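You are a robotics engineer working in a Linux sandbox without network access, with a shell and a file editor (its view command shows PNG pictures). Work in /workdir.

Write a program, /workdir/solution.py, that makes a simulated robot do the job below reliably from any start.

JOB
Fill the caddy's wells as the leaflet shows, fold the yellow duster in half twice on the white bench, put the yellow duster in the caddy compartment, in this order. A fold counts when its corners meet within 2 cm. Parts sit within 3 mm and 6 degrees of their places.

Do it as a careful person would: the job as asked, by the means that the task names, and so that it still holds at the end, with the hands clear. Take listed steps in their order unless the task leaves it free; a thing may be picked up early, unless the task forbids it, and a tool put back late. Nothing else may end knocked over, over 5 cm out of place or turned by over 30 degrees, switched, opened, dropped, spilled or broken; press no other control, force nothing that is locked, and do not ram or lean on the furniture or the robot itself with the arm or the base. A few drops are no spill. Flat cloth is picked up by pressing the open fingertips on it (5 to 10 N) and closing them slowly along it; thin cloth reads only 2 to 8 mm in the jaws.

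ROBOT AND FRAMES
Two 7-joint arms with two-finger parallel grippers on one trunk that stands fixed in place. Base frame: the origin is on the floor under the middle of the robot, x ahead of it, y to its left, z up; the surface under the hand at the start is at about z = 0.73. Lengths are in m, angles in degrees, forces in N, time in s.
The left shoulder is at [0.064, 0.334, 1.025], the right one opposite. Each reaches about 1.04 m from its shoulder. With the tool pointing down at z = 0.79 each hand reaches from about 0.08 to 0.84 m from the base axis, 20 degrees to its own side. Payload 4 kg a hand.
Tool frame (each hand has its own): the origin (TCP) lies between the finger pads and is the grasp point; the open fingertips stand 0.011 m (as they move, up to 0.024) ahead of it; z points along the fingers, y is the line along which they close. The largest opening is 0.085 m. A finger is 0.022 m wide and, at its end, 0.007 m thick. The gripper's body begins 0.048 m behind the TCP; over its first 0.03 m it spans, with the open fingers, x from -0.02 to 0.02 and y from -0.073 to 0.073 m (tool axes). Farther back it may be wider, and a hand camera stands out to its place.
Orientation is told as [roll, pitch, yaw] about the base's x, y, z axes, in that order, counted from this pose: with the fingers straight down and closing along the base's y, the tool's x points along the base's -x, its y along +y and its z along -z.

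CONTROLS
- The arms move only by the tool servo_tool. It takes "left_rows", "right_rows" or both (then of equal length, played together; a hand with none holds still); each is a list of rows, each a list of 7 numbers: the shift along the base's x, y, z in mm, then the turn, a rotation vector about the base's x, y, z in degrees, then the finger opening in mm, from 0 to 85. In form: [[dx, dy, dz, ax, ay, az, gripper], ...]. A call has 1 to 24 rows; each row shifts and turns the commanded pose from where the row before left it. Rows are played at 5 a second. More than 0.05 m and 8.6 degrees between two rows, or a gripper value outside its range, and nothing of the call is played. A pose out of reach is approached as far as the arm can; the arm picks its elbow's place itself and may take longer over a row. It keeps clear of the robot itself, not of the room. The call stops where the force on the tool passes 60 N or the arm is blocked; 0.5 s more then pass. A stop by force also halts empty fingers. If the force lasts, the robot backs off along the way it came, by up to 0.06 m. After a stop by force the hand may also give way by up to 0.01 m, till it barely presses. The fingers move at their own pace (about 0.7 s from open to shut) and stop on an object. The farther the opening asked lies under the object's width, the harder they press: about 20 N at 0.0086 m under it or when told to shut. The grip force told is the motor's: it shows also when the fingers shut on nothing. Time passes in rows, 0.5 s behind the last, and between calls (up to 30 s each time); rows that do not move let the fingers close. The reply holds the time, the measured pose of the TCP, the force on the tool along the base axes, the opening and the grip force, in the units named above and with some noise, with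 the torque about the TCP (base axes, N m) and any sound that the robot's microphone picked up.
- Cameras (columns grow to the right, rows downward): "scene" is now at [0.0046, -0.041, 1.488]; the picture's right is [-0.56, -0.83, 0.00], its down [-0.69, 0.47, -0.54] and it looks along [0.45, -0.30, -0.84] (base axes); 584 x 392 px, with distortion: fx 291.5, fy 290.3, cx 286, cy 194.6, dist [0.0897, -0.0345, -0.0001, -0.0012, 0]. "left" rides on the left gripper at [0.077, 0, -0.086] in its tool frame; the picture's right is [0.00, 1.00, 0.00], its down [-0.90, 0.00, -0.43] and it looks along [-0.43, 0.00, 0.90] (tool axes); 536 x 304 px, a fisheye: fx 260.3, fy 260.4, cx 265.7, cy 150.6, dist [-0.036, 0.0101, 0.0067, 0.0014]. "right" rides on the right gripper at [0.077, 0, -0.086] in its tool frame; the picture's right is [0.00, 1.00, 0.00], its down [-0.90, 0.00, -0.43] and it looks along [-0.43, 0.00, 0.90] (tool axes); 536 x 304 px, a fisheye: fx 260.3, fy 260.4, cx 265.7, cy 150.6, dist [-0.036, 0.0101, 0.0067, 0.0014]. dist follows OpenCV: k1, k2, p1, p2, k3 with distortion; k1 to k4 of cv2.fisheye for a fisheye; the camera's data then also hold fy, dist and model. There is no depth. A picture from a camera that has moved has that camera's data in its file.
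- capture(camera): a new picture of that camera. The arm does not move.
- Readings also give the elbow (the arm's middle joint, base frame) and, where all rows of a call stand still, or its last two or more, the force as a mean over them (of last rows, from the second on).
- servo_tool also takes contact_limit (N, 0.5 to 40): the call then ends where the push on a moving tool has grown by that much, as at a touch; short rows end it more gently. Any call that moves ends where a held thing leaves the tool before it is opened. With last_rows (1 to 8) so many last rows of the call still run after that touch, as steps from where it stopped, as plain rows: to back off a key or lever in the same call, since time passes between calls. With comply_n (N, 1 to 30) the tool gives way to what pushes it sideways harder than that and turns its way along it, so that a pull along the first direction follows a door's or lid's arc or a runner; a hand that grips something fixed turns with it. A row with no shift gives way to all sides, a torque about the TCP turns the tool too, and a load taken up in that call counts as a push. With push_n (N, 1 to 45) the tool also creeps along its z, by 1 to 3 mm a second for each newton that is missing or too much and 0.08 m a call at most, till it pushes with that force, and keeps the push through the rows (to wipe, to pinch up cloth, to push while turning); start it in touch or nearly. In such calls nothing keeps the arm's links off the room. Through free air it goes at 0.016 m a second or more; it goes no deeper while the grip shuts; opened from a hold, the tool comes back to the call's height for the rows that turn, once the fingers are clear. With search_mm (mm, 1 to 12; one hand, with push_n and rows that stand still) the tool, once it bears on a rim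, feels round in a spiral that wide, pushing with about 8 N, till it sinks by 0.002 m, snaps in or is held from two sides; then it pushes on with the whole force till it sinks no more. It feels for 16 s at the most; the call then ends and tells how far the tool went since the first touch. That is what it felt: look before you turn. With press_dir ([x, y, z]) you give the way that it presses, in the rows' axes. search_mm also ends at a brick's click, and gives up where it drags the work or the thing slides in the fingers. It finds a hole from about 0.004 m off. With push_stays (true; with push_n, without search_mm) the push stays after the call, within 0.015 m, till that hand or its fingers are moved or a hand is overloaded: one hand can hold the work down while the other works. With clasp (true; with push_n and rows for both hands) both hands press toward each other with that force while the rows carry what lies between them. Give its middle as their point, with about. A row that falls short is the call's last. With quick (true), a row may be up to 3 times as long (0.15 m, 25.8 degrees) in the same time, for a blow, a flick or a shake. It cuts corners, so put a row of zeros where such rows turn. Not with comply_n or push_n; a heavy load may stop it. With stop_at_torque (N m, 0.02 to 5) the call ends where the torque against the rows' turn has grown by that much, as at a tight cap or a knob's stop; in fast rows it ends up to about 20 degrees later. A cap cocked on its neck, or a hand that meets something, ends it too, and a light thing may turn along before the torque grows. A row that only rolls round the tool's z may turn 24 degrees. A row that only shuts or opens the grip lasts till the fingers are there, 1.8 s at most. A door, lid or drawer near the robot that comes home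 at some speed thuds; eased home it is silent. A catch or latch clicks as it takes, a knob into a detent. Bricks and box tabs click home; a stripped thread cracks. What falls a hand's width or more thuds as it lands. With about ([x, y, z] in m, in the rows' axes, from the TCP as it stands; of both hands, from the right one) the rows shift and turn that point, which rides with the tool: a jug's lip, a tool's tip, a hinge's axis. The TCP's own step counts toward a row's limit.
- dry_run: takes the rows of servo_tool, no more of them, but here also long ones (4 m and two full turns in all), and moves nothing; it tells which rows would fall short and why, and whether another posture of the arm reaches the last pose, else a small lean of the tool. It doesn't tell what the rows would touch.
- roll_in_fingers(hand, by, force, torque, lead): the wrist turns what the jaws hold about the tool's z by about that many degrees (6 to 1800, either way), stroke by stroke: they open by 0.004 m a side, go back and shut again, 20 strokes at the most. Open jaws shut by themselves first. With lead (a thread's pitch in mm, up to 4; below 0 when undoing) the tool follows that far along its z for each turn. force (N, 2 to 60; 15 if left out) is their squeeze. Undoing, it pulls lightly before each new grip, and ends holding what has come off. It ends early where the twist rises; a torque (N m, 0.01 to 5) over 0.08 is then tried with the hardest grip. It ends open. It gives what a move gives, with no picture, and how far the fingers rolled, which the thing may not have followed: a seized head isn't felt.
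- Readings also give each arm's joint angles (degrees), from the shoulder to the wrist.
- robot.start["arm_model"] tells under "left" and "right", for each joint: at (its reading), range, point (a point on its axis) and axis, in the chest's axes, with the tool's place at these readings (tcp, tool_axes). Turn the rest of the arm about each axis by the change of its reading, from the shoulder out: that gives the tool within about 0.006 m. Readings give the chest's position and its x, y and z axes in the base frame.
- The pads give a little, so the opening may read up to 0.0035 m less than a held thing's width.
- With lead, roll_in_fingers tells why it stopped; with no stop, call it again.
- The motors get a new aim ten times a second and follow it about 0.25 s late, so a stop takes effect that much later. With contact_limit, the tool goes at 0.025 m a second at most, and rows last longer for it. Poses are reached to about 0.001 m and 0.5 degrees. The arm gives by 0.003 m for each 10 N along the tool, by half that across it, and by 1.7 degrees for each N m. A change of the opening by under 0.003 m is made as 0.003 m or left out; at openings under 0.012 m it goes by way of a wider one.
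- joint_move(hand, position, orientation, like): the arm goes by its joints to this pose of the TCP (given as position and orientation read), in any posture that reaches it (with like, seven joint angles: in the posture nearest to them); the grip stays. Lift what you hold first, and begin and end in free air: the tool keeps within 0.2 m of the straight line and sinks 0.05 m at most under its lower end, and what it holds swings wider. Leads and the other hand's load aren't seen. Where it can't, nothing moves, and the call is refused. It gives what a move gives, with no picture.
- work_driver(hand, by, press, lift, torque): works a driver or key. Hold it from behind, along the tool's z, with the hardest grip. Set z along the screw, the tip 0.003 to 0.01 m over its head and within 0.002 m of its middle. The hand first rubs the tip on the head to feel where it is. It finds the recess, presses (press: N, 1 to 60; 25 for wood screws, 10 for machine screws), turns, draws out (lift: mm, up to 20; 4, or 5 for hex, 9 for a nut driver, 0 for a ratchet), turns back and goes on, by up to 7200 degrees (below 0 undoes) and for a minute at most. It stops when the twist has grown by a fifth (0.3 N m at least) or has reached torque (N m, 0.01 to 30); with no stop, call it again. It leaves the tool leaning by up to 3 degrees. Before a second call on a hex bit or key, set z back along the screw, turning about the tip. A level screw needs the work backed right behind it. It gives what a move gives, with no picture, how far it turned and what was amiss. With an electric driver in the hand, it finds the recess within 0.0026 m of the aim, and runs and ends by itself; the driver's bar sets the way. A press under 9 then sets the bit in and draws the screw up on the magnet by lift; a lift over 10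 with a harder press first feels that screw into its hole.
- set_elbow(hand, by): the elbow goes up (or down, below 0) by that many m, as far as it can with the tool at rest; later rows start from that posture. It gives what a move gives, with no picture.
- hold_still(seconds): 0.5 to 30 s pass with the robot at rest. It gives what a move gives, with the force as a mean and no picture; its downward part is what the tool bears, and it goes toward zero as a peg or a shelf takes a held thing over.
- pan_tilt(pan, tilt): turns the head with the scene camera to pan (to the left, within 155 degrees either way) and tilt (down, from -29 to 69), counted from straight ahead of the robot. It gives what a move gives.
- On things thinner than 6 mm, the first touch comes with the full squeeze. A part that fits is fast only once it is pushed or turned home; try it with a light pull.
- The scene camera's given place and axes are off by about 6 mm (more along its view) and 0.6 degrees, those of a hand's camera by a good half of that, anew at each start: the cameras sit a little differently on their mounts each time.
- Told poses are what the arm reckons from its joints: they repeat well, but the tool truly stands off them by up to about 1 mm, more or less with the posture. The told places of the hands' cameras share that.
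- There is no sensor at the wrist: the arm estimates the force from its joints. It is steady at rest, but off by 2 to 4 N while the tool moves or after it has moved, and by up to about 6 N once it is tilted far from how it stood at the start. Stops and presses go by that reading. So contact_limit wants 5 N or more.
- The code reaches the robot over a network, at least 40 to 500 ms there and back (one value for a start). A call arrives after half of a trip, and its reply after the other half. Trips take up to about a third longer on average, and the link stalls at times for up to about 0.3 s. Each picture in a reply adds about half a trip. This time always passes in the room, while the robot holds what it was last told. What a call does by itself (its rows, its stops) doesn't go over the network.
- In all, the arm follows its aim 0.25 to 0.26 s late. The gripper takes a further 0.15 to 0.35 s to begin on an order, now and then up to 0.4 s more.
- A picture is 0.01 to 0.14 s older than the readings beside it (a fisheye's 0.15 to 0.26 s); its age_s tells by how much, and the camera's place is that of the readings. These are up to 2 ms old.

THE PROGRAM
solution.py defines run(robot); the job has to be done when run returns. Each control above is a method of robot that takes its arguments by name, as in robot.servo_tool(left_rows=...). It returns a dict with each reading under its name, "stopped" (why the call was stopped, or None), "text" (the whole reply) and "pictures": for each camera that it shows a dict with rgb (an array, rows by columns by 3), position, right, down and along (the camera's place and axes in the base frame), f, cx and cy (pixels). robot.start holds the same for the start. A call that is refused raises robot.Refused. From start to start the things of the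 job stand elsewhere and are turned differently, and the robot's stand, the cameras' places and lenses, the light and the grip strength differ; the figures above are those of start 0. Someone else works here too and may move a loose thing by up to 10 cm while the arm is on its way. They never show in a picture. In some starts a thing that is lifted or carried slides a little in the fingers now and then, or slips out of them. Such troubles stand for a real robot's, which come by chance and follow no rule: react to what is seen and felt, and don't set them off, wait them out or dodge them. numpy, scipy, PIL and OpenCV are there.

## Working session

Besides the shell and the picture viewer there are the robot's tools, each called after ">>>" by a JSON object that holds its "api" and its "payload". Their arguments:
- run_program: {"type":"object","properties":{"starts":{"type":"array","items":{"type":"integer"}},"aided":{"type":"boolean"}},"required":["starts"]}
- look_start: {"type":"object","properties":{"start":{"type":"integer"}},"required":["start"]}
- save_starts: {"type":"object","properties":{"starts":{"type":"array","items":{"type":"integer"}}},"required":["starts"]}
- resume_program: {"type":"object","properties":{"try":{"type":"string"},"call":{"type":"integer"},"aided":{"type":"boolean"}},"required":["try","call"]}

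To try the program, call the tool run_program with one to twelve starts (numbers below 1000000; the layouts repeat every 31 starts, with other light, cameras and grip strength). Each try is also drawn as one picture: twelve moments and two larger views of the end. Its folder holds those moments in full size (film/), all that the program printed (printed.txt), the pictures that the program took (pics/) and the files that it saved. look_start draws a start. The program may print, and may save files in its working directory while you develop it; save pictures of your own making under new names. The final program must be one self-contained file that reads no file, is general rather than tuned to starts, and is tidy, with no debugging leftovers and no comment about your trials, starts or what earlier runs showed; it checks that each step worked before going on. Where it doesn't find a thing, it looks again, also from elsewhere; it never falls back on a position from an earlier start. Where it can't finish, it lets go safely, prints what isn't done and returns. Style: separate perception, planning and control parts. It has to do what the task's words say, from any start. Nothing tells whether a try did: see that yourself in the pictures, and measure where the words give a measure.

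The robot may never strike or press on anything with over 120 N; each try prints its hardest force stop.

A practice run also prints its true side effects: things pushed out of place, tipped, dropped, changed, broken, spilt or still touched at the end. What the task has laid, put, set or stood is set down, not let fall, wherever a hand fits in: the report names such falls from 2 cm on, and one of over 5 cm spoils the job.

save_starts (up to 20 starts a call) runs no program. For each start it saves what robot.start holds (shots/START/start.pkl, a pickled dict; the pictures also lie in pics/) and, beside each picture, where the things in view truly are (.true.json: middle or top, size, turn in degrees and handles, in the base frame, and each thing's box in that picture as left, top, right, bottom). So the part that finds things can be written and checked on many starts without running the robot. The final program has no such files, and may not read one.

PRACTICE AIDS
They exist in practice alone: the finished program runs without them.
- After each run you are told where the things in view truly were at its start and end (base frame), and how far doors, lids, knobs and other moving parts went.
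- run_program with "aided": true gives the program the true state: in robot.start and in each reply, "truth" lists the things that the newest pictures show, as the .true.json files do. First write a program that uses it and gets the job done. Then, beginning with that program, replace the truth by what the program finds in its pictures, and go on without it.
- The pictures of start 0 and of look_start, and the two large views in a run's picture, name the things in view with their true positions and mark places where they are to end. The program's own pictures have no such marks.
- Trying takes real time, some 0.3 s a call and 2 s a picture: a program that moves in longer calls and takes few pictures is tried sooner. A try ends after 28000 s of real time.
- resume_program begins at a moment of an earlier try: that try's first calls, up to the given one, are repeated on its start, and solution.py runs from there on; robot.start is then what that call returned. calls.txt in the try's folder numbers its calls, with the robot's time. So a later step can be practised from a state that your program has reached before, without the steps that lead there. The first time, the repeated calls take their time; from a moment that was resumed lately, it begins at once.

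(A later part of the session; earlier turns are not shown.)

```bash
cd /workdir && cat src/00_head.py src/10_geometry.py src/20_hand.py src/30_things.py
```

```text
"""Fill the caddy's wells as the leaflet shows, fold the duster twice and stow it."""

import copy
import functools
import itertools
from collections import namedtuple

import cv2
import numpy as np
from scipy import ndimage, optimize
from scipy.spatial.transform import Rotation
# --------------------------------------------------------------------------------------
# Geometry
# --------------------------------------------------------------------------------------

UP = np.array([0.0, 0.0, 1.0])
Pose = namedtuple("Pose", "p R")


def unit(v):
    v = np.asarray(v, float)
    return v / np.maximum(np.linalg.norm(v, axis=-1, keepdims=True), 1e-12)


def length(v):
    return np.linalg.norm(v, axis=-1)


def level(point, height=0.0):
    """The same place at another height."""
    point = np.asarray(point, float)
    return np.concatenate([point[..., :2], np.full(point.shape[:-1] + (1,), height)], axis=-1)


def wrap(angle):
    return (angle + np.pi) % (2 * np.pi) - np.pi


def heading(v):
    return np.arctan2(v[1], v[0])


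def along(angle):
    return np.stack([np.cos(angle), np.sin(angle), np.zeros_like(angle)], axis=-1)


def turn(vector):
    return Rotation.from_rotvec(vector).as_matrix()


def turn_vector(R):
    return Rotation.from_matrix(R).as_rotvec()


def upright(x, y, z, yaw):
    return Pose(np.array([x, y, z], float), turn(UP * yaw))


def place(frame, local):
    """Points of a frame, told in the frame that it stands in."""
    return frame.p + np.asarray(local, float) @ frame.R.T


def local_to(frame, points):
    return (np.asarray(points, float) - frame.p) @ frame.R


def compose(outer, inner):
    return Pose(place(outer, inner.p), outer.R @ inner.R)


def inverse(frame):
    return Pose(-frame.p @ frame.R, frame.R.T)


def moved(pose, by):
    return Pose(pose.p + by, pose.R)


def lattice(*axes):
    """All points of a grid, the first axis running down the rows."""
    return np.stack(np.meshgrid(*map(np.atleast_1d, axes), indexing="ij"), axis=-1).squeeze()


def circle(centre, radius, count):
    """Points and tangents of a level circle, anticlockwise from above."""
    spokes = along(np.linspace(0, 2 * np.pi, count, endpoint=False))
    return centre + radius * spokes, np.cross(UP, spokes)


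def segment(start, end, count):
    start, end = np.asarray(start, float), np.asarray(end, float)
    shares = (np.arange(count)[:, None] + 0.5) / count
    return start + shares * (end - start), np.tile(unit(end - start), (count, 1))


def polygon(corners, count):
    return joined(segment(a, b, count) for a, b in zip(corners, np.roll(corners, -1, axis=0)))


def rectangle(x_range, y_range, z=0.0):
    (x0, x1), (y0, y1) = x_range, y_range
    return np.array([[x0, y0, z], [x1, y0, z], [x1, y1, z], [x0, y1, z]])


def within(frame, ranges, points, margin=0.0):
    """Which points lie over a rectangle of a frame, or within a margin of it."""
    local, (lows, highs) = local_to(frame, points)[..., :2], np.transpose(ranges)
    return np.all((local > lows - margin) & (local < highs + margin), axis=-1)


def joined(curves):
    return tuple(np.concatenate(column) for column in zip(*curves))
# --------------------------------------------------------------------------------------
# The robot's shape and reach
# --------------------------------------------------------------------------------------

HANDS = ("left", "right")
OTHER = {"left": "right", "right": "left"}
SHOULDER = {"left": np.array([0.06, 0.33, 1.025]), "right": np.array([0.06, -0.33, 1.025])}
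ROBOT_PLATE, ROBOT_PLATE_TOP = ((-0.1, 0.17), (-0.465, 0.465)), 0.74
UPPER_ARM, FOREARM, WRIST_BACK = 0.421, 0.314, 0.31
STRETCH = (0.28, 0.703)
ROLL_LIMIT = np.radians(158)
WIDE_OPEN = 0.085
FINGER_HALF_WIDTH = 0.011
FINGER_THICKNESS = 0.007


def fingertip(opening):
    """How far the fingertips stand ahead of the TCP."""
    return np.sqrt(0.0575 ** 2 - (opening / 2 - 0.0057) ** 2) - 0.033


def hand_links(opening):
    """The hand as four-sided prisms in the tool frame, each as two faces of four corners."""
    y, z = opening / 2, fingertip(opening)
    swing = np.arcsin((y - 0.0057) / 0.0575)
    ky, kz = 0.0306 + 0.0317 * np.sin(swing + 1.0), -0.0835 + 0.0317 * np.cos(swing + 1.0)
    finger = [
        (0.011, [(y, z), (y + 0.007, z), (y + 0.007, z - 0.04), (y, z - 0.04)]),
        (0.008, [(y, z - 0.006), (y + 0.012, z - 0.006), (y + 0.017, z - 0.04), (y, z - 0.04)]),
        (0.014, [(y + 0.002, z - 0.038), (y + 0.029, z - 0.043), (y + 0.029, z - 0.058), (y + 0.002, z - 0.058)]),
        (0.014, [(y + 0.020, z - 0.055), (y + 0.031, z - 0.046), (ky + 0.008, kz + 0.003), (ky - 0.006, kz - 0.006)]),
        (0.020, [(y + 0.001, z - 0.039), (y + 0.014, z - 0.042), (0.024, -0.080), (0.005, -0.074)]),
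    ]
    links = [[[(x, side * v, w) for v, w in section] for x in (-half, half)]
             for half, section in finger for side in (-1, 1)]
    blocks = [((-0.038, 0.038), 0.043, -0.066), ((0.03, 0.105), 0.027, -0.06)]
    links += [[rectangle(xs, (-half, half), w) for w in (front, -0.13)] for xs, half, front in blocks]
    return np.array(links)


@functools.lru_cache(maxsize=None)
def hand_skin(opening):
    """Points on the hand and the wrist, close enough together that no part fits between them."""
    points = [circle(UP * z, 0.048, 18)[0] for z in np.arange(-0.13, -0.37, -0.03)]
    for one, other in hand_links(opening):
        for k in range(4):
            for a, b in ((one[k], one[k - 1]), (other[k], other[k - 1]), (one[k], other[k]), (one[k], other[k - 1])):
                points.append(np.linspace(a, b, int(length(b - a) / 0.011) + 2))
    return np.unique(np.concatenate(points).round(4), axis=0)


def tool_frame(side, tilt=0.0):
    """Fingers down with the camera toward `side`; a positive tilt (degrees) points them that way too."""
    x, tilt = unit(level(side)), np.radians(tilt)
    return np.column_stack([x * np.cos(tilt) + UP * np.sin(tilt), np.cross(x, UP),
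                            x * np.sin(tilt) - UP * np.cos(tilt)])


def swing_and_twist(R):
    """The turn that leans the tool out of the vertical, and the heading of its camera."""
    axis = np.cross(-UP, R[:, 2])
    swing = unit(axis) * np.arctan2(length(axis), -R[2, 2])
    return swing, heading(turn(-swing) @ R[:, 0])


def shoulder_to_wrist(hand, pose):
    return pose.p - WRIST_BACK * pose.R[:, 2] - SHOULDER[hand]


def wrist_roll(hand, pose):
    return wrap(swing_and_twist(pose.R)[1] - heading(shoulder_to_wrist(hand, pose)))


def wrist_bend(hand, pose):
    """The least that the wrist is bent, in degrees, wherever the elbow is. Where this passes 0, the wrist may flip over."""
    arm = shoulder_to_wrist(hand, pose)
    forearm = (arm @ arm + FOREARM ** 2 - UPPER_ARM ** 2) / (2 * length(arm) * FOREARM)
    return np.degrees(np.arccos(pose.R[:, 2] @ unit(arm)) - np.arccos(np.clip(forearm, -1, 1)))


def in_reach(hand, pose):
    return STRETCH[0] <= length(shoulder_to_wrist(hand, pose)) <= STRETCH[1]


def can_take(hand, pose):
    return in_reach(hand, pose) and abs(wrist_roll(hand, pose)) < ROLL_LIMIT


def leaned_into_reach(hand, point, R, local=(0.0, 0.0, 0.0)):
    """The pose that puts a point of the tool on `point`, leaning from R no more than the reach asks."""
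    pose = Pose(point - R @ local, R)
    arm = shoulder_to_wrist(hand, pose)
    axis = unit(np.cross(R[:, 2], arm)) * (1 if length(arm) > STRETCH[1] else -1)
    for lean in np.radians(np.arange(0.5, 60, 0.5)):
        if in_reach(hand, pose):
            break
        leaned = turn(axis * lean) @ R
        pose = Pose(point - leaned @ local, leaned)
    return pose
# --------------------------------------------------------------------------------------
# The things of the job. Each has a frame with x toward its back, y to its left and z up.
# Colours are told as shares of the bench's white.
# --------------------------------------------------------------------------------------

BENCH_TOP = 0.73
BENCH_DEPTH, BENCH_WIDTH = 0.60, 0.73
BOARD_TOP = BENCH_TOP + 0.009
BOARD = ((-0.165, 0.165), (-0.13, 0.13))

CADDY_TOP = BOARD_TOP + 0.026
CADDY_FLOOR = CADDY_TOP - 0.020
CADDY_SIDE = 0.24
CADDY_TOP_FACE = ((-0.12, 0.12), (-0.12, 0.12))
COMPARTMENT = ((-0.1121, 0.0606), (-0.1123, 0.1123))
Well = namedtuple("Well", "centre radius")
WELLS = [Well(np.array([0.0921, y, 0.0]), radius) for y, radius in
         ((0.090, 0.0208), (0.038, 0.0158), (-0.010, 0.0158), (-0.054, 0.0138), (-0.096, 0.0118))]
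WELL_DEPTH = 0.018
WOOD = (0.80, 0.62, 0.44)

LEAFLET_WIDTH, LEAFLET_HEIGHT, LEAFLET_LEAN = 0.42, 0.30, np.radians(28)
PLAN_SIDE, PLAN_CENTRE = 0.093, (-0.152, 0.067)
PLAN_BROWN = (0.60, 0.44, 0.29)

DUSTER_SIDE = 0.25
YELLOW = (0.88, 0.72, 0.23)

WHITE, CHARCOAL, STEEL, PURPLE = (0.9, 0.9, 0.9), (0.24, 0.24, 0.25), (0.62, 0.62, 0.6), (0.5, 0.33, 0.52)
ORANGE, BLUE, GREEN = (0.86, 0.45, 0.15), (0.22, 0.35, 0.62), (0.15, 0.29, 0.2)
RED, BRISTLE = (0.5, 0.15, 0.15), (0.4, 0.32, 0.26)

# A part is round. Its frame stands on the middle of its foot, with the label toward -x.
# profile: (radius, height) from the foot up; bands: (up to this height, colour); label: (from, to, colour);
# waist: the height at which it is best taken when it lies.
Part = namedtuple("Part", "name profile bands label waist")
BOTTLE = ((0.0137, 0.0), (0.015, 0.001), (0.015, 0.0526), (0.0137, 0.0558), (0.0086, 0.0621), (0.0084, 0.0753))
POT = ((0.0185, 0.0), (0.02, 0.001), (0.02, 0.0314), (0.0207, 0.0317), (0.0207, 0.0416), (0.0191, 0.0436))
TUBE = ((0.013, 0.0), (0.0133, 0.068))
BRUSH = ((0.0105, 0.0), (0.011, 0.040), (0.0102, 0.047), (0.0136, 0.0643), (0.011, 0.0692))
PARTS = (
    Part("green wax pot", POT, ((0.032, GREEN), (1.0, CHARCOAL)), (0.010, 0.0256, WHITE), 0.034),
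    Part("orange polish bottle", BOTTLE, ((1.0, ORANGE),), (0.022, 0.040, WHITE), 0.034),
    Part("blue polish bottle", BOTTLE, ((1.0, BLUE),), (0.022, 0.040, WHITE), 0.034),
    Part("white swab tube", TUBE, ((1.0, WHITE),), (0.0425, 0.045, PURPLE), 0.038),
    Part("red buffing brush", BRUSH, ((0.039, RED), (0.047, STEEL), (1.0, BRISTLE)), None, 0.029),
)
LABEL_ARC = np.radians(144)


def height_of(part):
    return part.profile[-1][1]


def radius_of(part, height=None):
    """The part's radius at a height, or else its largest."""
    radii, heights = np.transpose(part.profile)
    return radii.max() if height is None else np.interp(height, heights, radii, left=0.0, right=0.0)


def stub_of(part, depth=WELL_DEPTH):
    """What shows of a part that stands this deep in a well."""
    return part._replace(profile=((radius_of(part, depth), depth), *(ring for ring in part.profile if ring[1] > depth)))


def middle_of(part, pose):
    return place(pose, UP * height_of(part) / 2)


def colour_of(part, height):
    return next(colour for top, colour in part.bands if height <= top)


@functools.lru_cache(maxsize=None)
def part_skin(part, spacing=0.0025):
    heights = np.linspace(part.profile[0][1], height_of(part), int(height_of(part) / spacing) + 1)
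    rings = [(z, radius_of(part, z)) for z in heights]
    rings += [(z, r) for z in heights[[0, -1]] for r in np.arange(0, radius_of(part, z), spacing)]
    return np.concatenate([circle(UP * z, r, int(2 * np.pi * r / spacing) + 1)[0] for z, r in rings])


class Scene:
    """Where the things were last seen. `filled` lists the parts that stand in the wells, in the wells' order."""

    def __init__(self, bench, caddy, leaflet):
        self.bench, self.caddy, self.leaflet = bench, caddy, leaflet
        self.board = None
        self.parts, self.filled = {}, []

    def missing(self):
        return [part for part in PARTS if part not in self.parts]

    def empty_wells(self):
        return range(len(self.filled), len(WELLS))

    def seat(self, index):
        """The pose of a part that stands in this well."""
        return Pose(level(place(self.caddy, WELLS[index].centre), CADDY_TOP - WELL_DEPTH), self.caddy.R)

    def move_caddy(self, caddy):
        self.caddy = caddy
        self.parts.update({part: self.seat(index) for index, part in enumerate(self.filled)})

    def bodies(self, without=()):
        """Points on what shows of each part."""
        return [place(pose, part_skin(stub_of(part) if part in self.filled else part, 0.008))
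                for part, pose in self.parts.items() if part not in without]

    def ground(self, points, margin=0.0):
        """The height of the bench, the board or the caddy at these points, or within a margin of them."""
        height = np.where(True if self.board is None else within(self.board, BOARD, points, margin), BOARD_TOP, BENCH_TOP)
        height = np.where(within(self.caddy, CADDY_TOP_FACE, points, margin), CADDY_TOP, height)
        return np.where(within(self.caddy, COMPARTMENT, points, -margin), CADDY_FLOOR, height)
```

```bash
cd /workdir && cat src/70_route.py src/72_grasp.py src/80_rig.py
```

```text
# --------------------------------------------------------------------------------------
# Planning: free space and routes
# --------------------------------------------------------------------------------------

ROW_SHIFT, ROW_TURN = 0.04, np.radians(8)
TRAVEL_MARGIN = 0.012


class Terrain:
    """How high everything on and around the bench stands, with a margin beside and over each thing."""

    def __init__(self, scene, margin, headroom, without=None):
        self.grid = Grid(scene.bench, (-0.5, 0.35), (-0.5, 0.5), 0.002)
        self.margin = margin
        self.height = scene.ground(self.grid.points, margin) + headroom
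        x, y, _ = np.moveaxis(local_to(scene.leaflet, self.grid.points), -1, 0)
        slope = BENCH_TOP + (x + margin + 0.004) / np.tan(LEAFLET_LEAN)
        self._raise((y < LEAFLET_WIDTH / 2 + margin + 0.004), np.minimum(slope, BENCH_TOP + LEAFLET_HEIGHT))
        self._raise(self.grid.local[..., 0] > BENCH_DEPTH / 2 - 0.02 - margin, 3.0)
        for part, pose in scene.parts.items():
            if part is not without:
                self._add_part(part, pose)
        if scene.missing():
            self._raise(True, CADDY_FLOOR + max(map(height_of, PARTS)) + headroom)

    def _raise(self, where, height):
        self.height = np.maximum(self.height, np.where(where, height, 0.0))

    def _add_part(self, part, pose):
        points = place(pose, part_skin(part, 0.0015))
        tops = np.zeros(self.grid.shape, np.float32)
        np.maximum.at(tops, self.grid.cells(points), points[:, 2] + self.margin)
        size = 2 * max(round(self.margin / self.grid.cell), 1) + 1
        self._raise(True, cv2.dilate(tops, cv2.getStructuringElement(cv2.MORPH_ELLIPSE, (size, size))))

    def lift(self, pose, skin):
        """How far these points of a tool at this pose must rise to be clear; below 0 if they are."""
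        points = place(pose, skin)
        return float(np.max(self.height[self.grid.cells(points)] - points[:, 2]))


def turning(hand, start, goal, joint):
    """The tool's axes from share 0 to share 1 of a move, the way round that spares the last joint."""
    (swing, twist), (end_swing, end_twist) = swing_and_twist(start.R), swing_and_twist(goal.R)
    roll = joint + wrap(wrist_roll(hand, start) - joint)
    bearing = wrap(heading(shoulder_to_wrist(hand, goal)) - heading(shoulder_to_wrist(hand, start)))
    by = wrist_roll(hand, goal) - roll + bearing
    if abs(wrap(by)) < 0.4:
        by = wrap(by)
    return (lambda share: turn(swing + (end_swing - swing) * share) @ tool_frame(along(twist + by * share)),
            np.hypot(length(end_swing - swing), by))


def rows_between(a, b, step=ROW_SHIFT):
    return int(max(length(b.p - a.p) / step, length(turn_vector(b.R @ a.R.T)) / ROW_TURN) / 1.04) + 1


def poses_between(a, b, count):
    """Evenly from after a up to b."""
    by = turn_vector(b.R @ a.R.T)
    return [Pose(a.p + (b.p - a.p) * share, turn(by * share) @ a.R) for share in np.arange(1, count + 1) / count]


def in_rows(poses, step=ROW_SHIFT):
    """The way through these nearby poses, after the first, cut into rows."""
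    return [row for a, b in zip(poses, poses[1:]) for row in poses_between(a, b, rows_between(a, b, step))]


def playable(starts, tracks):
    """Lists of (pose, opening) by hand, made equally long, with every step that is too long for a row cut up."""
    rows, lasts = {hand: [] for hand in tracks}, dict(starts)
    for k in range(max(map(len, tracks.values()))):
        goals = {hand: track[min(k, len(track) - 1)] for hand, track in tracks.items()}
        count = max(rows_between(lasts[hand], pose) for hand, (pose, _) in goals.items())
        for hand, (pose, opening) in goals.items():
            rows[hand] += [(row, opening) for row in poses_between(lasts[hand], pose, count)]
            lasts[hand] = pose
    return rows


def route(terrain, hand, start, goal, skin, joint):
    """Up, across and down from start to goal, as low and as directly as the terrain allows."""
    axes, angle = turning(hand, start, goal, joint)
    inward = -terrain.grid.frame.R[:, 0]
    aside = np.cross(UP, unit(level(goal.p - start.p) + 1e-6))
    middle = (start.p + goal.p) / 2
    options = []
    for via in [middle, middle + 0.07 * aside, middle - 0.07 * aside, middle + 0.2 * inward,
                start.p + 0.12 * inward, goal.p + 0.12 * inward, start.p + 0.25 * inward, goal.p + 0.25 * inward]:
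        marks = np.cumsum([0.0, length(via - start.p) + 1e-6, length(goal.p - via) + 1e-6])
        count = int(max(marks[2] / ROW_SHIFT, angle / ROW_TURN)) + 1
        shares = np.linspace(0, 1, 2 * count + 1)
        points = np.column_stack([np.interp(shares * marks[2], marks, xs) for xs in zip(start.p, via, goal.p)])
        poses = [leaned_into_reach(hand, point, axes(share)) for point, share in zip(points, shares)]
        lifts = ndimage.maximum_filter1d([max(terrain.lift(pose, skin), 0.0) for pose in poses], 5)
        options.append((0.01 * count + 0.2 * marks[2] + 4 * lifts.max(), lifts[::2], poses[::2]))
        if lifts.max() <= max(lifts[0], lifts[-1]) < 0.1:
            break
    _, lifts, poses = min(options, key=lambda option: option[0])
    if lifts.max() > 0.35:
        return None
    across = [leaned_into_reach(hand, pose.p + UP * lift, pose.R) for pose, lift in zip(poses, lifts)]
    rise = [start] + [moved(start, UP * lifts[0])] * (2 if lifts[0] > 0.002 else 0)
    fall = [moved(goal, UP * lifts[-1])] * (2 if lifts[-1] > 0.002 else 0) + [goal]
    return in_rows(rise + across[1:-1] + fall)


def parking(hand, bench):
    """A pose out to the hand's own side, well away from the wall behind the bench."""
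    side = 1 if hand == "left" else -1
    for bearing in np.radians(np.arange(70, -30, -10)) * side:
        point = level(SHOULDER[hand] + 0.33 * along(bearing), 1.0)
        if local_to(bench, point)[0] < 0.06:
            break
    return Pose(point, tool_frame(along(bearing - side * 1.4)))
# --------------------------------------------------------------------------------------
# Planning: taking a part and setting it down
# --------------------------------------------------------------------------------------

FINGER_PLAY = 0.006
RELEASE_PLAY = 0.004
BARE_FOOT = 0.0245
HEADINGS = np.radians(np.arange(0, 360, 10))
MARGIN_COSTS = ((0.010, 0.0), (0.007, 0.6), (0.004, 2.5), (0.002, 8.0))
TIGHT = 3.0
Transfer = namedtuple("Transfer", "cost part well hand pick put")


def opening_for(part, play):
    return round(2 * (radius_of(part) + play), 4)


def reach_down(part, tilt):
    """How far the fingertips reach under the TCP when they hold the part."""
    tilt = np.radians(tilt)
    return fingertip(2 * radius_of(part) - 0.004) * np.cos(tilt) + FINGER_HALF_WIDTH * abs(np.sin(tilt))


def picks(scene, part, pose):
    """Tool poses that hold the part as it stands or lies, in groups that hold it the same way."""
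    if is_lying(pose):
        waist = place(pose, UP * part.waist)
        for sign, tilt in itertools.product((1, -1), range(-60, 61, 10)):
            R = tool_frame(sign * pose.R[:, 2], tilt)
            height = max(scene.ground(waist) + 0.0025, waist[2] - 0.02) + reach_down(part, tilt)
            yield [Pose(waist + R[:, 2] * (height - waist[2]) / R[2, 2], R)]
        return
    standing = pose if pose.R[2, 2] > 0 else flipped(part, pose)
    for tilt in (0, 6, -6, 12, -12, 20, -20, 30, -30, 45, -45):
        middle = UP * (BARE_FOOT + reach_down(part, tilt))
        yield [compose(standing, Pose(middle, tool_frame(along(angle), tilt))) for angle in HEADINGS]


def hold_of(tool, pose):
    """The part's pose in the tool frame once the pads have centred it."""
    hold = compose(inverse(tool), pose)
    axis = unit(hold.R[:, 2] * [1, 0, 1])
    return Pose(hold.p * [1, 0, 1], np.column_stack([np.cross([0, 1, 0], axis), [0, 1, 0], axis]))


def tool_for(hold, pose, angle):
    """The tool pose that stands a held part on this pose, with the camera toward `angle`."""
    return compose(Pose(pose.p, turn(UP * (angle + np.pi))), inverse(hold))


class Clearance:
    """What it costs to come down on a pose with the fingers round a part."""

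    def __init__(self, scene, part):
        self.part = part
        self.terrains = [(Terrain(scene, margin, 0.001, part), cost) for margin, cost in MARGIN_COSTS]

    def cost(self, hand, pose, play):
        if not (can_take(hand, pose) and in_reach(hand, moved(pose, UP * 0.05))):
            return np.inf
        skin = hand_skin(opening_for(self.part, play))
        return next((cost for terrain, cost in self.terrains if terrain.lift(pose, skin) <= 0), np.inf)


def hold_tilt(hold):
    """By how many degrees the tool is tilted when the held part is upright."""
    return np.degrees(np.arctan2(hold.R[0, 2], -hold.R[2, 2]))


def into_well(scene, index):
    """Ends of a transfer with the part in a well, best where the neighbours don't hide the well."""
    seat = scene.seat(index)
    filled_side = scene.caddy.R[:, 1] * (index > 0)

    def puts(hold):
        if abs(hold_tilt(hold)) < 21:
            for angle in HEADINGS:
                yield 1.5 * max(along(angle) @ filled_side, 0) + 0.06 * max(hold_tilt(hold), 0), tool_for(hold, seat, angle)

    return puts


def into_compartment(scene, part, lying):
    """Ends of a transfer with the part on a free spot of the compartment.

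    It is stood upright if the hold allows that, else laid so that it can be stood up next. The middle is
    kept for parts that lie.
    """
    others = [pose.p for other, pose in scene.parts.items() if other is not part and other not in scene.filled]
    spots = [(-0.025, 0.0), (-0.025, 0.04), (-0.025, -0.04)] if lying else [
        (-0.083, 0.083), (-0.083, -0.083), (-0.083, 0.0), (-0.02, 0.083), (-0.02, -0.083)]
    spots = [level(place(scene.caddy, [*spot, 0.0]), CADDY_FLOOR) for spot in spots]
    spots = [spot for spot in spots if all(length(spot - other) > 0.07 for other in others)][:3]

    def puts(hold):
        tilt = hold_tilt(hold)
        for spot, angle in itertools.product(spots, HEADINGS[::2]):
            if abs(tilt) < 61:
                yield 4.0 + 0.0008 * tilt ** 2, tool_for(hold, upright(*spot, 0.0), angle)
            elif abs(abs(tilt) - 90) < 46:
                R = tool_frame(along(angle), tilt - np.sign(tilt) * 90)
                middle = spot + UP * radius_of(part)
                leaning = Pose(middle, tool_frame(-R @ hold.R[:, 2], 45))
                awkward = (not any(can_take(hand, leaning) for hand in HANDS)
                           or any(length(other - middle - 0.06 * R @ hold.R[:, 2]) < 0.08 for other in others))
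                yield 11.0 + 3.0 * awkward, Pose(middle - R @ middle_of(part, hold), R)

    return puts


def best_put(clearance, puts, hand, hold, roll):
    """The cost and the tool pose of the best end for a held part, from this roll of the wrist."""
    ends = [(extra + clearance.cost(hand, tool, RELEASE_PLAY) + 0.15 * abs(wrist_roll(hand, tool) - roll), tool)
            for extra, tool in puts(hold)]
    return min(ends, key=lambda option: option[0], default=(np.inf, None))


def transfers(scene, part, well, rolls, hand_costs):
    """Ways to move a part into a well, or with None for the well into the compartment."""
    clearance, pose, found = Clearance(scene, part), scene.parts[part], []
    puts = into_compartment(scene, part, is_lying(pose)) if well is None else into_well(scene, well)
    for group in picks(scene, part, pose):
        hold = hold_of(group[0], pose)
        lean = np.degrees(length(swing_and_twist(group[0].R)[0]))
        for hand in HANDS:
            cost, pick = min(((clearance.cost(hand, tool, FINGER_PLAY) + 0.15 * abs(wrist_roll(hand, tool) - rolls[hand]), tool)
                              for tool in group), key=lambda option: option[0])
            if np.isfinite(cost):
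                extra, put = best_put(clearance, puts, hand, hold, wrist_roll(hand, pick))
                found.append(Transfer(cost + extra + hand_costs[hand] + 0.04 * lean, part, well, hand, pick, put))
    return [transfer for transfer in found if np.isfinite(transfer.cost)]


def next_transfers(scene, part, rolls, hand_costs):
    """The best next moves toward putting a part in its well: straight there, by way of the
    compartment, or first taking a neighbour out of the way."""
    def own(scene):
        return (transfers(scene, part, len(scene.filled), rolls, hand_costs)
                + transfers(scene, part, None, rolls, hand_costs))

    def cheapest(options):
        return min((transfer.cost for transfer in options), default=np.inf)

    options = own(scene)
    for other, pose in scene.parts.items():
        if cheapest(options) > TIGHT and other not in (part, *scene.filled) and length(pose.p - scene.parts[part].p) < 0.15:
            cleared = copy.copy(scene)
            cleared.parts = {**scene.parts, other: moved(pose, -UP)}
            after = min(cheapest(own(cleared)), 30.0)
            options += [transfer._replace(cost=transfer.cost + after)
                        for transfer in transfers(scene, other, None, rolls, hand_costs)]
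    return sorted(options, key=lambda transfer: transfer.cost)
# --------------------------------------------------------------------------------------
# Control: the arms and their cameras
# --------------------------------------------------------------------------------------

MOST_ROWS = 24
DOWN = [0.0, 0.0, -1.0]
TOOL_AT_ZERO = [-1.0, 1.0, -1.0]


class Setback(Exception):
    """A step did not work; the message tells which."""


class Rig:
    """Both arms, with what they read and what they were last told."""

    def __init__(self, robot):
        self.robot = robot
        self._read(robot.start)
        self.aim = dict(self.pose)
        self.opening = {hand: min(self.width(hand), WIDE_OPEN) for hand in HANDS}
        self.mount = {hand: np.zeros(6) for hand in HANDS}
        self.at_rest = True

    def _read(self, reply):
        self.reply = reply
        self.pose = {hand: Pose(np.array(reply[hand + "_position"]),
                                Rotation.from_euler("xyz", reply[hand + "_orientation"], degrees=True).as_matrix()
                                * TOOL_AT_ZERO) for hand in HANDS}

    def width(self, hand):
        return self.reply[hand + "_gripper_width"]

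    def force(self, hand):
        return np.array(self.reply[hand + "_ft_force"])

    def last_joint(self, hand):
        return np.radians(self.reply[hand + "_joint angles"][6]) * (-1 if hand == "left" else 1)

    def wait(self, seconds=0.5):
        self._read(self.robot.hold_still(seconds=seconds))

    def turn_head(self, pan, tilt):
        self._read(self.robot.pan_tilt(pan=pan, tilt=tilt))
        self.wait()

    def rest(self):
        """Waits until neither the arms nor the fingers move."""
        for _ in range(6):
            if self.at_rest:
                break
            before = {hand: (self.pose[hand], self.width(hand)) for hand in HANDS}
            self.wait()
            self.at_rest = all(length(self.pose[hand].p - pose.p) < 0.0008 and abs(self.width(hand) - width) < 0.0005
                               and length(turn_vector(self.pose[hand].R @ pose.R.T)) < 0.006
                               for hand, (pose, width) in before.items())

    def settle(self, *hands):
        """In free air: takes the poses reached as the ones to go on from."""
        self.rest()
        self.aim.update({hand: self.pose[hand] for hand in hands})

    def view_of(self, camera, picture):
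        if camera not in HANDS:
            return View(picture)
        return View(picture, self.pose[camera], self.width(camera), self.mount[camera])

    def look(self, camera):
        self.rest()
        return self.view_of(camera, self.robot.capture(camera=camera)["pictures"][camera])

    def _rows(self, hand, track):
        lasts = [self.aim[hand]] + [pose for pose, _ in track]
        return [np.r_[(pose.p - last.p) * 1000, np.degrees(turn_vector(pose.R @ last.R.T)), opening * 1000].tolist()
                for last, (pose, opening) in zip(lasts, track)]

    def _astray(self, hands):
        return any(length(self.pose[hand].p - self.aim[hand].p) > 0.009
                   or length(turn_vector(self.pose[hand].R @ self.aim[hand].R.T)) > 0.08 for hand in hands)

    def play(self, tracks, **options):
        """Plays lists of (pose, opening) by hand, and tells why they were stopped, if they were."""
        tracks = playable(self.aim, tracks)
        for first in range(0, max(map(len, tracks.values())), MOST_ROWS):
            piece = {hand: track[first:first + MOST_ROWS] for hand, track in tracks.items()}
            self._read(self.robot.servo_tool(**{hand + "_rows": self._rows(hand, piece[hand]) for hand in piece}, **options))
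            self.at_rest = False
            for hand in piece:
                self.aim[hand], self.opening[hand] = piece[hand][-1]
            stopped = self.reply["stopped"]
            if not stopped and "push_n" not in options and self._astray(tracks):
                self.rest()
                stopped = "the arm fell short" if self._astray(tracks) else None
            if stopped:
                self.aim.update({hand: self.pose[hand] for hand in tracks})
                return stopped
        return None

    def follow(self, ways, opening=None, **options):
        """Plays lists of poses by hand, with one more row at the end for the arm to catch up."""
        return self.play({hand: [(pose, self.opening[hand] if opening is None else opening) for pose in way + way[-1:]]
                          for hand, way in ways.items()}, **options)

    def move(self, goals, step=ROW_SHIFT, opening=None, **options):
        """Straight to nearby poses."""
        return self.follow({hand: in_rows([self.aim[hand], goal], step) for hand, goal in goals.items()}, opening, **options)

    def shift(self, hands, by, step=ROW_SHIFT, **options):
        return self.move({hand: moved(self.aim[hand], by) for hand in hands}, step, **options)

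    def grip(self, hands, opening, rows=2, **options):
        return self.play({hand: [(self.aim[hand], opening)] * rows for hand in hands}, **options)

    def press(self, hands, force, rows=2, **options):
        """Creeps straight down until the tools push with this force, and goes on from where they end."""
        self.play({hand: [(self.aim[hand], self.opening[hand])] * rows for hand in hands}, push_n=force, press_dir=DOWN, **options)
        self.aim.update({hand: self.pose[hand] for hand in hands})

    def is_awry(self, hand):
        """Whether the arm has worked itself into a posture with the elbow out or the wrist bent backward."""
        joints = self.reply[hand + "_joint angles"]
        return abs(joints[2]) > 35 or abs(joints[4]) > 45 or joints[5] < 0

    def rearrange(self, hand):
        """In free air: brings an arm that is awry back to having its elbow up."""
        if not self.is_awry(hand):
            return
        pose, sign = self.aim[hand], -1 if hand == "left" else 1
        bearing, roll = sign * np.degrees([heading(shoulder_to_wrist(hand, pose)), wrist_roll(hand, pose)])
        angles = Rotation.from_matrix(pose.R * TOOL_AT_ZERO).as_euler("xyz", degrees=True)
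        log('REARRANGE', np.round(self.reply[hand + '_joint angles']))
        try:
            self._read(self.robot.joint_move(hand=hand, position=pose.p.tolist(), orientation=angles.tolist(),
                                             like=[bearing, 25.0, 0.0, 100.0, 0.0, 55.0, roll]))
        except self.robot.Refused as e:
            log('REFUSED', e)
            self._read(self.robot.set_elbow(hand=hand, by=0.4))
        self.at_rest = False
        self.settle(hand)
        log('REARRANGED', np.round(self.reply[hand + "_joint angles"]), self.reply['text'][:0])

    def corrected(self, hand, goal):
        """The aim for a nearby pose, allowing for what the arm at rest now misses its aim by."""
        aim, pose = self.aim[hand], self.pose[hand]
        return Pose(goal.p + aim.p - pose.p, goal.R @ pose.R.T @ aim.R)

    def would_reach(self, ways):
        """Whether the robot expects to follow these lists of poses from where it stands."""
        count = max(map(len, ways.values()))
        picks = np.unique(np.linspace(0, count - 1, MOST_ROWS).round().astype(int))
        rows = {hand + "_rows": self._rows(hand, [(way[min(k, len(way) - 1)], self.opening[hand]) for k in picks])
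                for hand, way in ways.items()}
        return not any("would fall short" in key for key in self.robot.dry_run(**rows))
```

```bash
cd /workdir && cat src/82_bench.py src/85_fill.py src/90_run.py
```

```text
# --------------------------------------------------------------------------------------
# Control: getting about the bench and looking at it
# --------------------------------------------------------------------------------------

LOOK_HEIGHT, FREE_HEIGHT = 0.92, 0.96
SURVEY = ((0.02, 0.02), (0.02, 0.17), (0.12, 0.31), (0.0, 0.32), (-0.13, 0.32))
WIDER_SURVEY = ((-0.2, 0.15), (-0.15, 0.0), (-0.17, -0.2), (0.0, -0.2), (-0.05, 0.15), (0.2, 0.32), (-0.2, 0.32))


class Bench:
    """The robot at the bench: what it knows of the scene, and the moves that keep clear of it."""

    def __init__(self, robot):
        self.rig = Rig(robot)
        self.scene = None
        self.calibrated, self.parked = set(), set()
        self.hand = None

    def find_scene(self):
        """Finds the bench, the caddy and the leaflet, turning the head if the first pictures don't show them."""
        views = [self.rig.view_of(camera, picture) for camera, picture in self.rig.robot.start["pictures"].items()]
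        for pan, tilt in ((0, 55), (40, 55), (-40, 55), (20, 68), (-20, 68), (None, None)):
            bench = find_bench(views)
            things = bench and (find_caddy(views, bench), find_leaflet(views, bench))
            if things and None not in things:
                self.scene = Scene(bench, *things)
                return
            if pan is not None:
                self.rig.turn_head(pan, tilt)
                views.append(self.rig.look("scene"))
        raise Setback("the bench, the caddy and the leaflet were not all found")

    def way(self, hand, start, goal, joint, load=None):
        """Rows from start to goal. `load` is a held part with its pose in the tool frame."""
        skin = hand_skin(round(self.rig.opening[hand], 3) if load is None else opening_for(load[0], 0.0))
        if load is not None:
            skin = np.vstack([skin, place(load[1], part_skin(load[0], 0.008))])
        return route(Terrain(self.scene, TRAVEL_MARGIN, TRAVEL_MARGIN, load and load[0]), hand, start, goal, skin, joint)

    def travel(self, hand, goal, opening=None, load=None):
        rig = self.rig
        if opening is not None and abs(opening - rig.opening[hand]) > 0.001:
            rig.grip([hand], opening)
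        rows = self.way(hand, rig.aim[hand], goal, rig.last_joint(hand), load)
        self.parked.discard(hand)
        if rows and rig.is_awry(hand) and not rig.would_reach({hand: rows}):
            self.unwind(hand)
            rows = self.way(hand, rig.aim[hand], goal, rig.last_joint(hand), load)
        stopped = "no free way" if rows is None else rig.follow({hand: rows})
        if stopped:
            raise Setback(f"the {hand} hand did not get there: {stopped}")

    def unwind(self, hand):
        """Takes the hand up and away from the wall, where its arm is free to find a better posture."""
        rig, bench = self.rig, self.scene.bench
        high = leaned_into_reach(hand, level(rig.aim[hand].p, max(rig.aim[hand].p[2], FREE_HEIGHT)), rig.aim[hand].R)
        back = max(local_to(bench, high.p)[0] + 0.18, 0.0) * bench.R[:, 0]
        log('UNWIND', MM(high.p), np.round(rig.reply[hand + '_joint angles']))
        rig.follow({hand: in_rows([rig.aim[hand], high, leaned_into_reach(hand, high.p - back, high.R)])})
        rig.settle(hand)
        rig.rearrange(hand)

    def park(self, hand):
        if hand not in self.parked:
            self.travel(hand, parking(hand, self.scene.bench))
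            self.parked.add(hand)

    def use(self, hand):
        """Makes room for a hand, and the first time finds how its camera sits."""
        self.park(OTHER[hand])
        self.hand = hand
        if hand not in self.calibrated:
            self.calibrate(hand)

    def calibrate(self, hand):
        rig, scene = self.rig, self.scene
        point = level(place(scene.caddy, [0.06, 0.0, 0.0]), 0.87)
        rolls = np.radians([135, 45, -45, -135]) * (1 if wrist_roll(hand, rig.aim[hand]) > 0 else -1)
        views = []
        for roll in rolls:
            side = along(heading(point - SHOULDER[hand]) + roll)
            self.travel(hand, leaned_into_reach(hand, point, tool_frame(side)), WIDE_OPEN)
            views.append(rig.look(hand).without(scene.bodies()))
        caddy, fit = calibrate(views, scene.caddy, scene.empty_wells())
        if share_found(fit) < 0.8:
            again = calibrate(views, find_caddy(views, scene.bench) or caddy, scene.empty_wells())
            caddy, fit = max((caddy, fit), again, key=lambda found: share_found(found[1]))
        log('CALIBRATED', hand, round(share_found(fit), 2))
        if share_found(fit) < 0.6:
            raise Setback("the caddy was not found from close by")
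        scene.move_caddy(caddy)
        rig.mount[hand] = fit.values[4:]
        self.calibrated.add(hand)
        return [view.mounted(rig.mount[hand]) for view in views]

    def follow_caddy(self, view):
        """Brings the caddy's pose up to date from a hand's view, with the head's help if it has been moved.

        Tells how far it stood from where it was last seen.
        """
        scene, before = self.scene, self.scene.caddy
        caddy, fit = refine_caddy([view.without(scene.bodies())], before, scene.empty_wells())
        if share_found(fit) < 0.5:
            scene.move_caddy(find_caddy([view, self.rig.look("scene")], scene.bench, before) or before)
            caddy, fit = refine_caddy([view.without(scene.bodies())], scene.caddy, scene.empty_wells(), (12, 8, 5, 3, 2, 2))
        scene.move_caddy(caddy if share_found(fit) >= 0.5 else before)
        if share_found(fit) < 0.5:
            raise Setback("the caddy was not found")
        return length(place(caddy, rectangle(*CADDY_TOP_FACE)) - place(before, rectangle(*CADDY_TOP_FACE))).max()

    def look_over(self, point, height=LOOK_HEIGHT, local=(0.0, 0.0, 0.0)):
        """A view with a point of the tool over a point, and with the camera to the left or the right if that can be."""
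        hand, now = self.hand, self.rig.aim[self.hand]
        terrain = Terrain(self.scene, TRAVEL_MARGIN, TRAVEL_MARGIN)

        def cost(pose):
            roll = wrist_roll(hand, pose)
            return (abs(roll - wrist_roll(hand, now)) * 0.3 + 10 * (abs(roll) > ROLL_LIMIT) + 4 * length(swing_and_twist(pose.R)[0])
                    + 30 * max(terrain.lift(pose, hand_skin(WIDE_OPEN)), 0) + abs(pose.R[:, 0] @ self.scene.bench.R[:, 0]))

        pose = min((leaned_into_reach(hand, level(point, height), tool_frame(along(angle)), local) for angle in HEADINGS[::2]), key=cost)
        lift = max(terrain.lift(pose, hand_skin(WIDE_OPEN)), 0)
        if lift < 0.15:
            self.travel(hand, leaned_into_reach(hand, pose.p + UP * lift, pose.R), WIDE_OPEN)
        return self.rig.look(hand)

    def nearer_hand(self, point):
        return min(HANDS, key=lambda hand: abs(length(level(point - SHOULDER[hand])) - 0.4))

    def survey(self):
        """Looks the bench over, and tells the order of the parts that the leaflet shows."""
        scene = self.scene
        self.hand = self.nearer_hand(place(scene.bench, [0.0, 0.12, 0.0]))
        self.park(OTHER[self.hand])
        views = self.calibrate(self.hand)
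        order = None
        for back, side in ((0.04, 0.0), (0.07, 0.06), (0.07, -0.06), (0.12, 0.0)):
            views.append(self.look_over(place(scene.leaflet, [-back, PLAN_CENTRE[0] + side, 0.0]), 0.91))
            scene.leaflet = find_leaflet(views, scene.bench) or scene.leaflet
            order = read_plan(views, scene.leaflet)
            if order:
                break
        else:
            raise Setback("the leaflet could not be read")
        views += [self.look_over(place(scene.bench, [*stop, 0.0])) for stop in SURVEY]
        scene.bench = refine_bench(views, scene.bench)
        scene.board = find_board(views, scene.bench, scene.caddy)
        self.search(views)
        return order

    def search(self, views, first=()):
        """Looks for the parts whose places aren't known, from these points first and then all over the bench."""
        scene = self.scene
        stops = [*first, *(place(scene.bench, [*stop, 0.0]) for stop in (SURVEY if len(first) else ()) + WIDER_SURVEY)]
        while True:
            if len(views) > 1:
                find_parts(views, scene, min(SURE, LIKELY + 0.02 * len(stops)))
            if not scene.missing():
                return
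            if not stops:
                raise Setback("not found: " + ", ".join(part.name for part in scene.missing()))
            views.append(self.look_over(stops.pop(0)))

    def look_again(self, part):
        """Forgets where a part was, and looks for it, first round that place."""
        last = self.scene.parts.pop(part).p
        ahead, left = self.scene.bench.R.T[:2]
        self.search([], [last + 0.05 * left, last - 0.05 * left, last - 0.06 * ahead])
# --------------------------------------------------------------------------------------
# Control: filling the wells
# --------------------------------------------------------------------------------------

TOUCH = 6.0
SIGHT_HEIGHT = 0.022


class Filler:
    """Moves the parts, one transfer at a time. `hold` is the pose in the tool frame of the part in the fingers."""

    def __init__(self, bench):
        self.bench, self.rig, self.scene = bench, bench.rig, bench.scene
        self.part = self.hand = self.hold = None

    def fill_all(self):
        for part in self.bench.survey():
            self.fill(part)

    def check_all(self):
        """Sees that all parts still sit in their wells."""
        bench, scene = self.bench, self.scene
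        unseen = dict(enumerate(scene.filled))
        for spot in ((0.03, 0.0), (0.09, 0.07), (0.09, -0.07), (0.15, 0.0)):
            view = bench.look_over(place(scene.caddy, [*spot, 0.0]), 0.89)
            bench.follow_caddy(view)
            unseen = {well: part for well, part in unseen.items() if not is_seated([view], scene, part, well)}
            if not unseen:
                return
        raise Setback("no longer seen in its well: " + ", ".join(part.name for part in unseen.values()))

    def fill(self, part):
        """Puts a part in the next well."""
        for _ in range(12):
            transfer = self.choose(part)
            self.part, self.hand = transfer.part, transfer.hand
            try:
                self.carry_out(transfer)
            except Setback as setback:
                print(f"{transfer.part.name}: {setback}")
                self.get_rid()
                self.bench.look_again(transfer.part)
                if length(self.scene.parts[part].p - self.scene.seat(len(self.scene.filled)).p) < 0.006:
                    self.confirm(part, self.bench.look_over(self.scene.parts[part].p, 0.86))
            if part in self.scene.filled:
                return
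        raise Setback(f"the {part.name} would not go into its well")

    def choose(self, part):
        """The cheapest next transfer that the robot expects to be able to follow."""
        rig, bench = self.rig, self.bench
        rolls = {hand: wrist_roll(hand, rig.aim[hand]) for hand in HANDS}
        hand_costs = {hand: 1.0 * (hand != bench.hand) + 0.5 * (hand not in bench.calibrated) for hand in HANDS}
        for transfer in next_transfers(self.scene, part, rolls, hand_costs)[:8]:
            hand = transfer.hand
            bench.use(hand)
            there = bench.way(hand, rig.aim[hand], transfer.pick, rig.last_joint(hand))
            onward = bench.way(hand, transfer.pick, transfer.put, wrist_roll(hand, transfer.pick))
            if there and onward and rig.would_reach({hand: there}) and rig.would_reach({hand: there + onward}):
                return transfer
        raise Setback(f"there is no way to take the {part.name}")

    def carry_out(self, transfer):
        if not self.take(transfer.pick):
            return
        if transfer.well is None:
            self.set_down(transfer.put)
        else:
            self.insert(transfer.put, transfer.well)
        self.let_go()
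        if transfer.well is None:
            self.check_put()
        elif not self.confirm(self.part, self.rig.look(self.hand)):
            raise Setback("it does not sit in its well")

    def over(self, tool):
        """The tool raised so that its fingertips are clear of the part."""
        top = place(self.scene.parts[self.part], part_skin(self.part, 0.008))[:, 2].max()
        lowest = place(tool, hand_skin(opening_for(self.part, FINGER_PLAY)))[:, 2].min()
        return moved(tool, UP * (top + 0.012 - lowest))

    def take(self, pick):
        """Grips the part and lifts it, unless it stands a little otherwise than was planned for."""
        rig, scene, part, hand = self.rig, self.scene, self.part, self.hand
        planned = scene.parts[part]
        self.bench.travel(hand, self.over(pick), opening_for(part, FINGER_PLAY))
        pose, score = check_part([rig.look(hand)], scene, part, planned)
        log('TAKE',part.name,round(score,2),(pose.p-planned.p)*1000)
        if score < LIKELY:
            raise Setback("it is not where it was seen")
        scene.parts[part] = pose = settled(scene, part, pose)
        shift = level(middle_of(part, pose) - middle_of(part, planned))
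        if length(shift) > 0.004 or pose.R[:, 2] @ planned.R[:, 2] < np.cos(np.radians(7)):
            return False
        aim = rig.corrected(hand, moved(pick, shift))
        rig.move({hand: self.over(aim)})
        if rig.move({hand: aim}, 0.005, contact_limit=TOUCH + 1):
            if rig.pose[hand].p[2] > pick.p[2] + 0.002:
                raise Setback("the fingers met something on the way down")
            rig.shift([hand], UP * 0.003)
        rig.grip([hand], 0.0, 1)
        rig.rest()
        self.hold = hold_of(rig.pose[hand], pose)
        self.check_grip()
        rig.shift([hand], UP * 0.012, 0.006)
        self.check_grip()
        return True

    def holds(self):
        return self.hold is not None and -0.008 < self.rig.width(self.hand) - 2 * radius_of(self.part) < 0.002

    def check_grip(self):
        if not self.holds():
            raise Setback("it is not in the fingers")

    def carry_to(self, tool):
        """Takes the part to a pose of the tool and looks how it lies in the fingers and where the caddy is.

        Tells whether both are about as they were thought to be.
        """
        rig, scene, part, hand, before = self.rig, self.scene, self.part, self.hand, self.hold
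        self.bench.travel(hand, tool, load=(part, before))
        self.check_grip()
        view = rig.look(hand)
        hold, share = find_held(view.without(scene.bodies(without=[part])), part, before)
        if share < 0.28:
            raise Setback("it could not be made out in the fingers")
        self.hold, scene.parts[part] = hold, compose(view.tool, hold)
        astray = self.bench.follow_caddy(view) if view.camera.R[2, 2] < -0.6 else 0.0
        log('SIGHT',round(share,2),(hold.p-before.p)*1000,round(hold_tilt(hold)-hold_tilt(before),1),round(astray*1000,1),rig.width(hand))
        return astray < 0.005 and length(hold.p - before.p) < 0.006 and abs(hold_tilt(hold) - hold_tilt(before)) < 7

    def new_put(self, puts):
        roll = wrist_roll(self.hand, self.rig.aim[self.hand])
        cost, put = best_put(Clearance(self.scene, self.part), puts, self.hand, self.hold, roll)
        if not np.isfinite(cost):
            raise Setback("it can't be set down as it lies in the fingers")
        return put

    def set_down(self, put):
        """Lowers the part in the compartment until that bears it."""
        rig, scene, part, hand = self.rig, self.scene, self.part, self.hand
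        lying = is_lying(scene.parts[part])
        for _ in range(3):
            if self.carry_to(moved(put, UP * SIGHT_HEIGHT)):
                break
            put = self.new_put(into_compartment(scene, part, lying))
        self.lower(SIGHT_HEIGHT + 0.01)
        self.check_grip()
        scene.parts[part] = compose(rig.pose[hand], self.hold)

    def lower(self, most):
        """Down until something bears the hand, and back till it barely presses."""
        if self.rig.shift([self.hand], -UP * most, 0.0025, contact_limit=TOUCH):
            self.rig.shift([self.hand], UP * 0.001)

    def insert(self, put, well):
        """Sights the part on its well and lowers it; where it lands on the rim, it is felt into the well."""
        rig, scene, part, hand = self.rig, self.scene, self.part, self.hand

        def at(height):
            return tool_for(self.hold, moved(scene.seat(well), UP * (WELL_DEPTH + height)), swing_and_twist(put.R)[1])

        def depth():
            return CADDY_TOP - compose(rig.pose[hand], self.hold).p[2]

        for _ in range(5):
            if not self.carry_to(at(SIGHT_HEIGHT)):
                put = self.new_put(into_well(scene, well))
                continue
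            rig.move({hand: rig.corrected(hand, at(0.005))}, 0.01)
            rig.shift([hand], -UP * (WELL_DEPTH + 0.01), 0.0025, contact_limit=TOUCH + 1)
            log('DOWN',(compose(rig.pose[hand], self.hold).p-scene.seat(well).p)@tool_frame(at(0).R[:,0])*1000,rig.force(hand))
            for feeling in ({}, {"search_mm": 2.5}):
                if depth() < WELL_DEPTH - 0.003 and (depth() < WELL_DEPTH / 2 or not feeling):
                    rig.press([hand], 8, rows=8, **feeling)
                    log('FELT',feeling,(compose(rig.pose[hand], self.hold).p-scene.seat(well).p)@tool_frame(at(0).R[:,0])*1000,rig.force(hand))
            self.check_grip()
            if depth() >= WELL_DEPTH / 2:
                rig.shift([hand], UP * 0.001)
                scene.parts[part] = scene.seat(well)
                return
            rig.shift([hand], UP * (max(depth(), 0.0) + 0.008), 0.004)
        raise Setback("it would not go into its well")

    def let_go(self):
        """Opens the fingers and raises them clear of the part."""
        rig, hand = self.rig, self.hand
        if rig.opening[hand] == 0.0:
            rig.grip([hand], opening_for(self.part, RELEASE_PLAY), 1)
        self.hold = None
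        rig.settle(hand)
        rig.move({hand: leaned_into_reach(hand, rig.aim[hand].p + UP * 0.065, rig.aim[hand].R)}, 0.015)

    def get_rid(self):
        """Frees the hand: what it holds is set down in the compartment, or failing that right under it."""
        if self.holds():
            try:
                self.set_down(self.new_put(into_compartment(self.scene, self.part, False)))
            except Setback:
                self.lower(0.15 if self.holds() else 0.0)
        self.let_go()

    def free_hand(self):
        if self.hold is not None:
            self.get_rid()

    def check_put(self):
        """Sees that the part is where it was put in the compartment."""
        scene, part = self.scene, self.part
        views = [self.rig.look(self.hand), self.bench.look_over(middle_of(part, scene.parts[part]))]
        pose, score = check_part(views, scene, part, scene.parts[part])
        log('PUT',part.name,round(score,2),(pose.p-scene.parts[part].p)*1000)
        if score < LIKELY:
            raise Setback("it is not where it was put")
        scene.parts[part] = settled(scene, part, pose)

    def confirm(self, part, view):
        """Counts the part as done if the view shows it seated in the next well."""
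        scene, well = self.scene, len(self.scene.filled)
        self.bench.follow_caddy(view)
        if is_seated([view], scene, part, well):
            scene.filled.append(part)
            scene.parts[part] = scene.seat(well)
        return part in scene.filled
# --------------------------------------------------------------------------------------
# The job
# --------------------------------------------------------------------------------------

STEPS = ("fill the caddy's wells", "fold the duster in half", "fold it in half again", "put it in the compartment")


def worked(step, *arguments):
    """Does a step and tells whether it worked; if it didn't, prints why."""
    try:
        step(*arguments)
    except Exception as trouble:
        log('EXC', _tb.format_exc()[-700:].replace('\n', ' | '))
        print(f"Stopped: {trouble}")
        return False
    return True


def run(robot):
    bench, undone = Bench(robot), list(STEPS)
    if worked(bench.find_scene):
        filler, folder = Filler(bench), Folder(bench)
        for step in (filler.fill_all, folder.fold_once, folder.fold_again, folder.stow):
            if not worked(step):
                break
            undone.pop(0)
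        worked(filler.free_hand)
        worked(folder.let_go)
        if not undone and not worked(filler.check_all):
            undone.append(STEPS[0])
        for hand in HANDS:
            worked(bench.park, hand)
    print("Not done: " + "; ".join(undone) if undone else "Done.")
```

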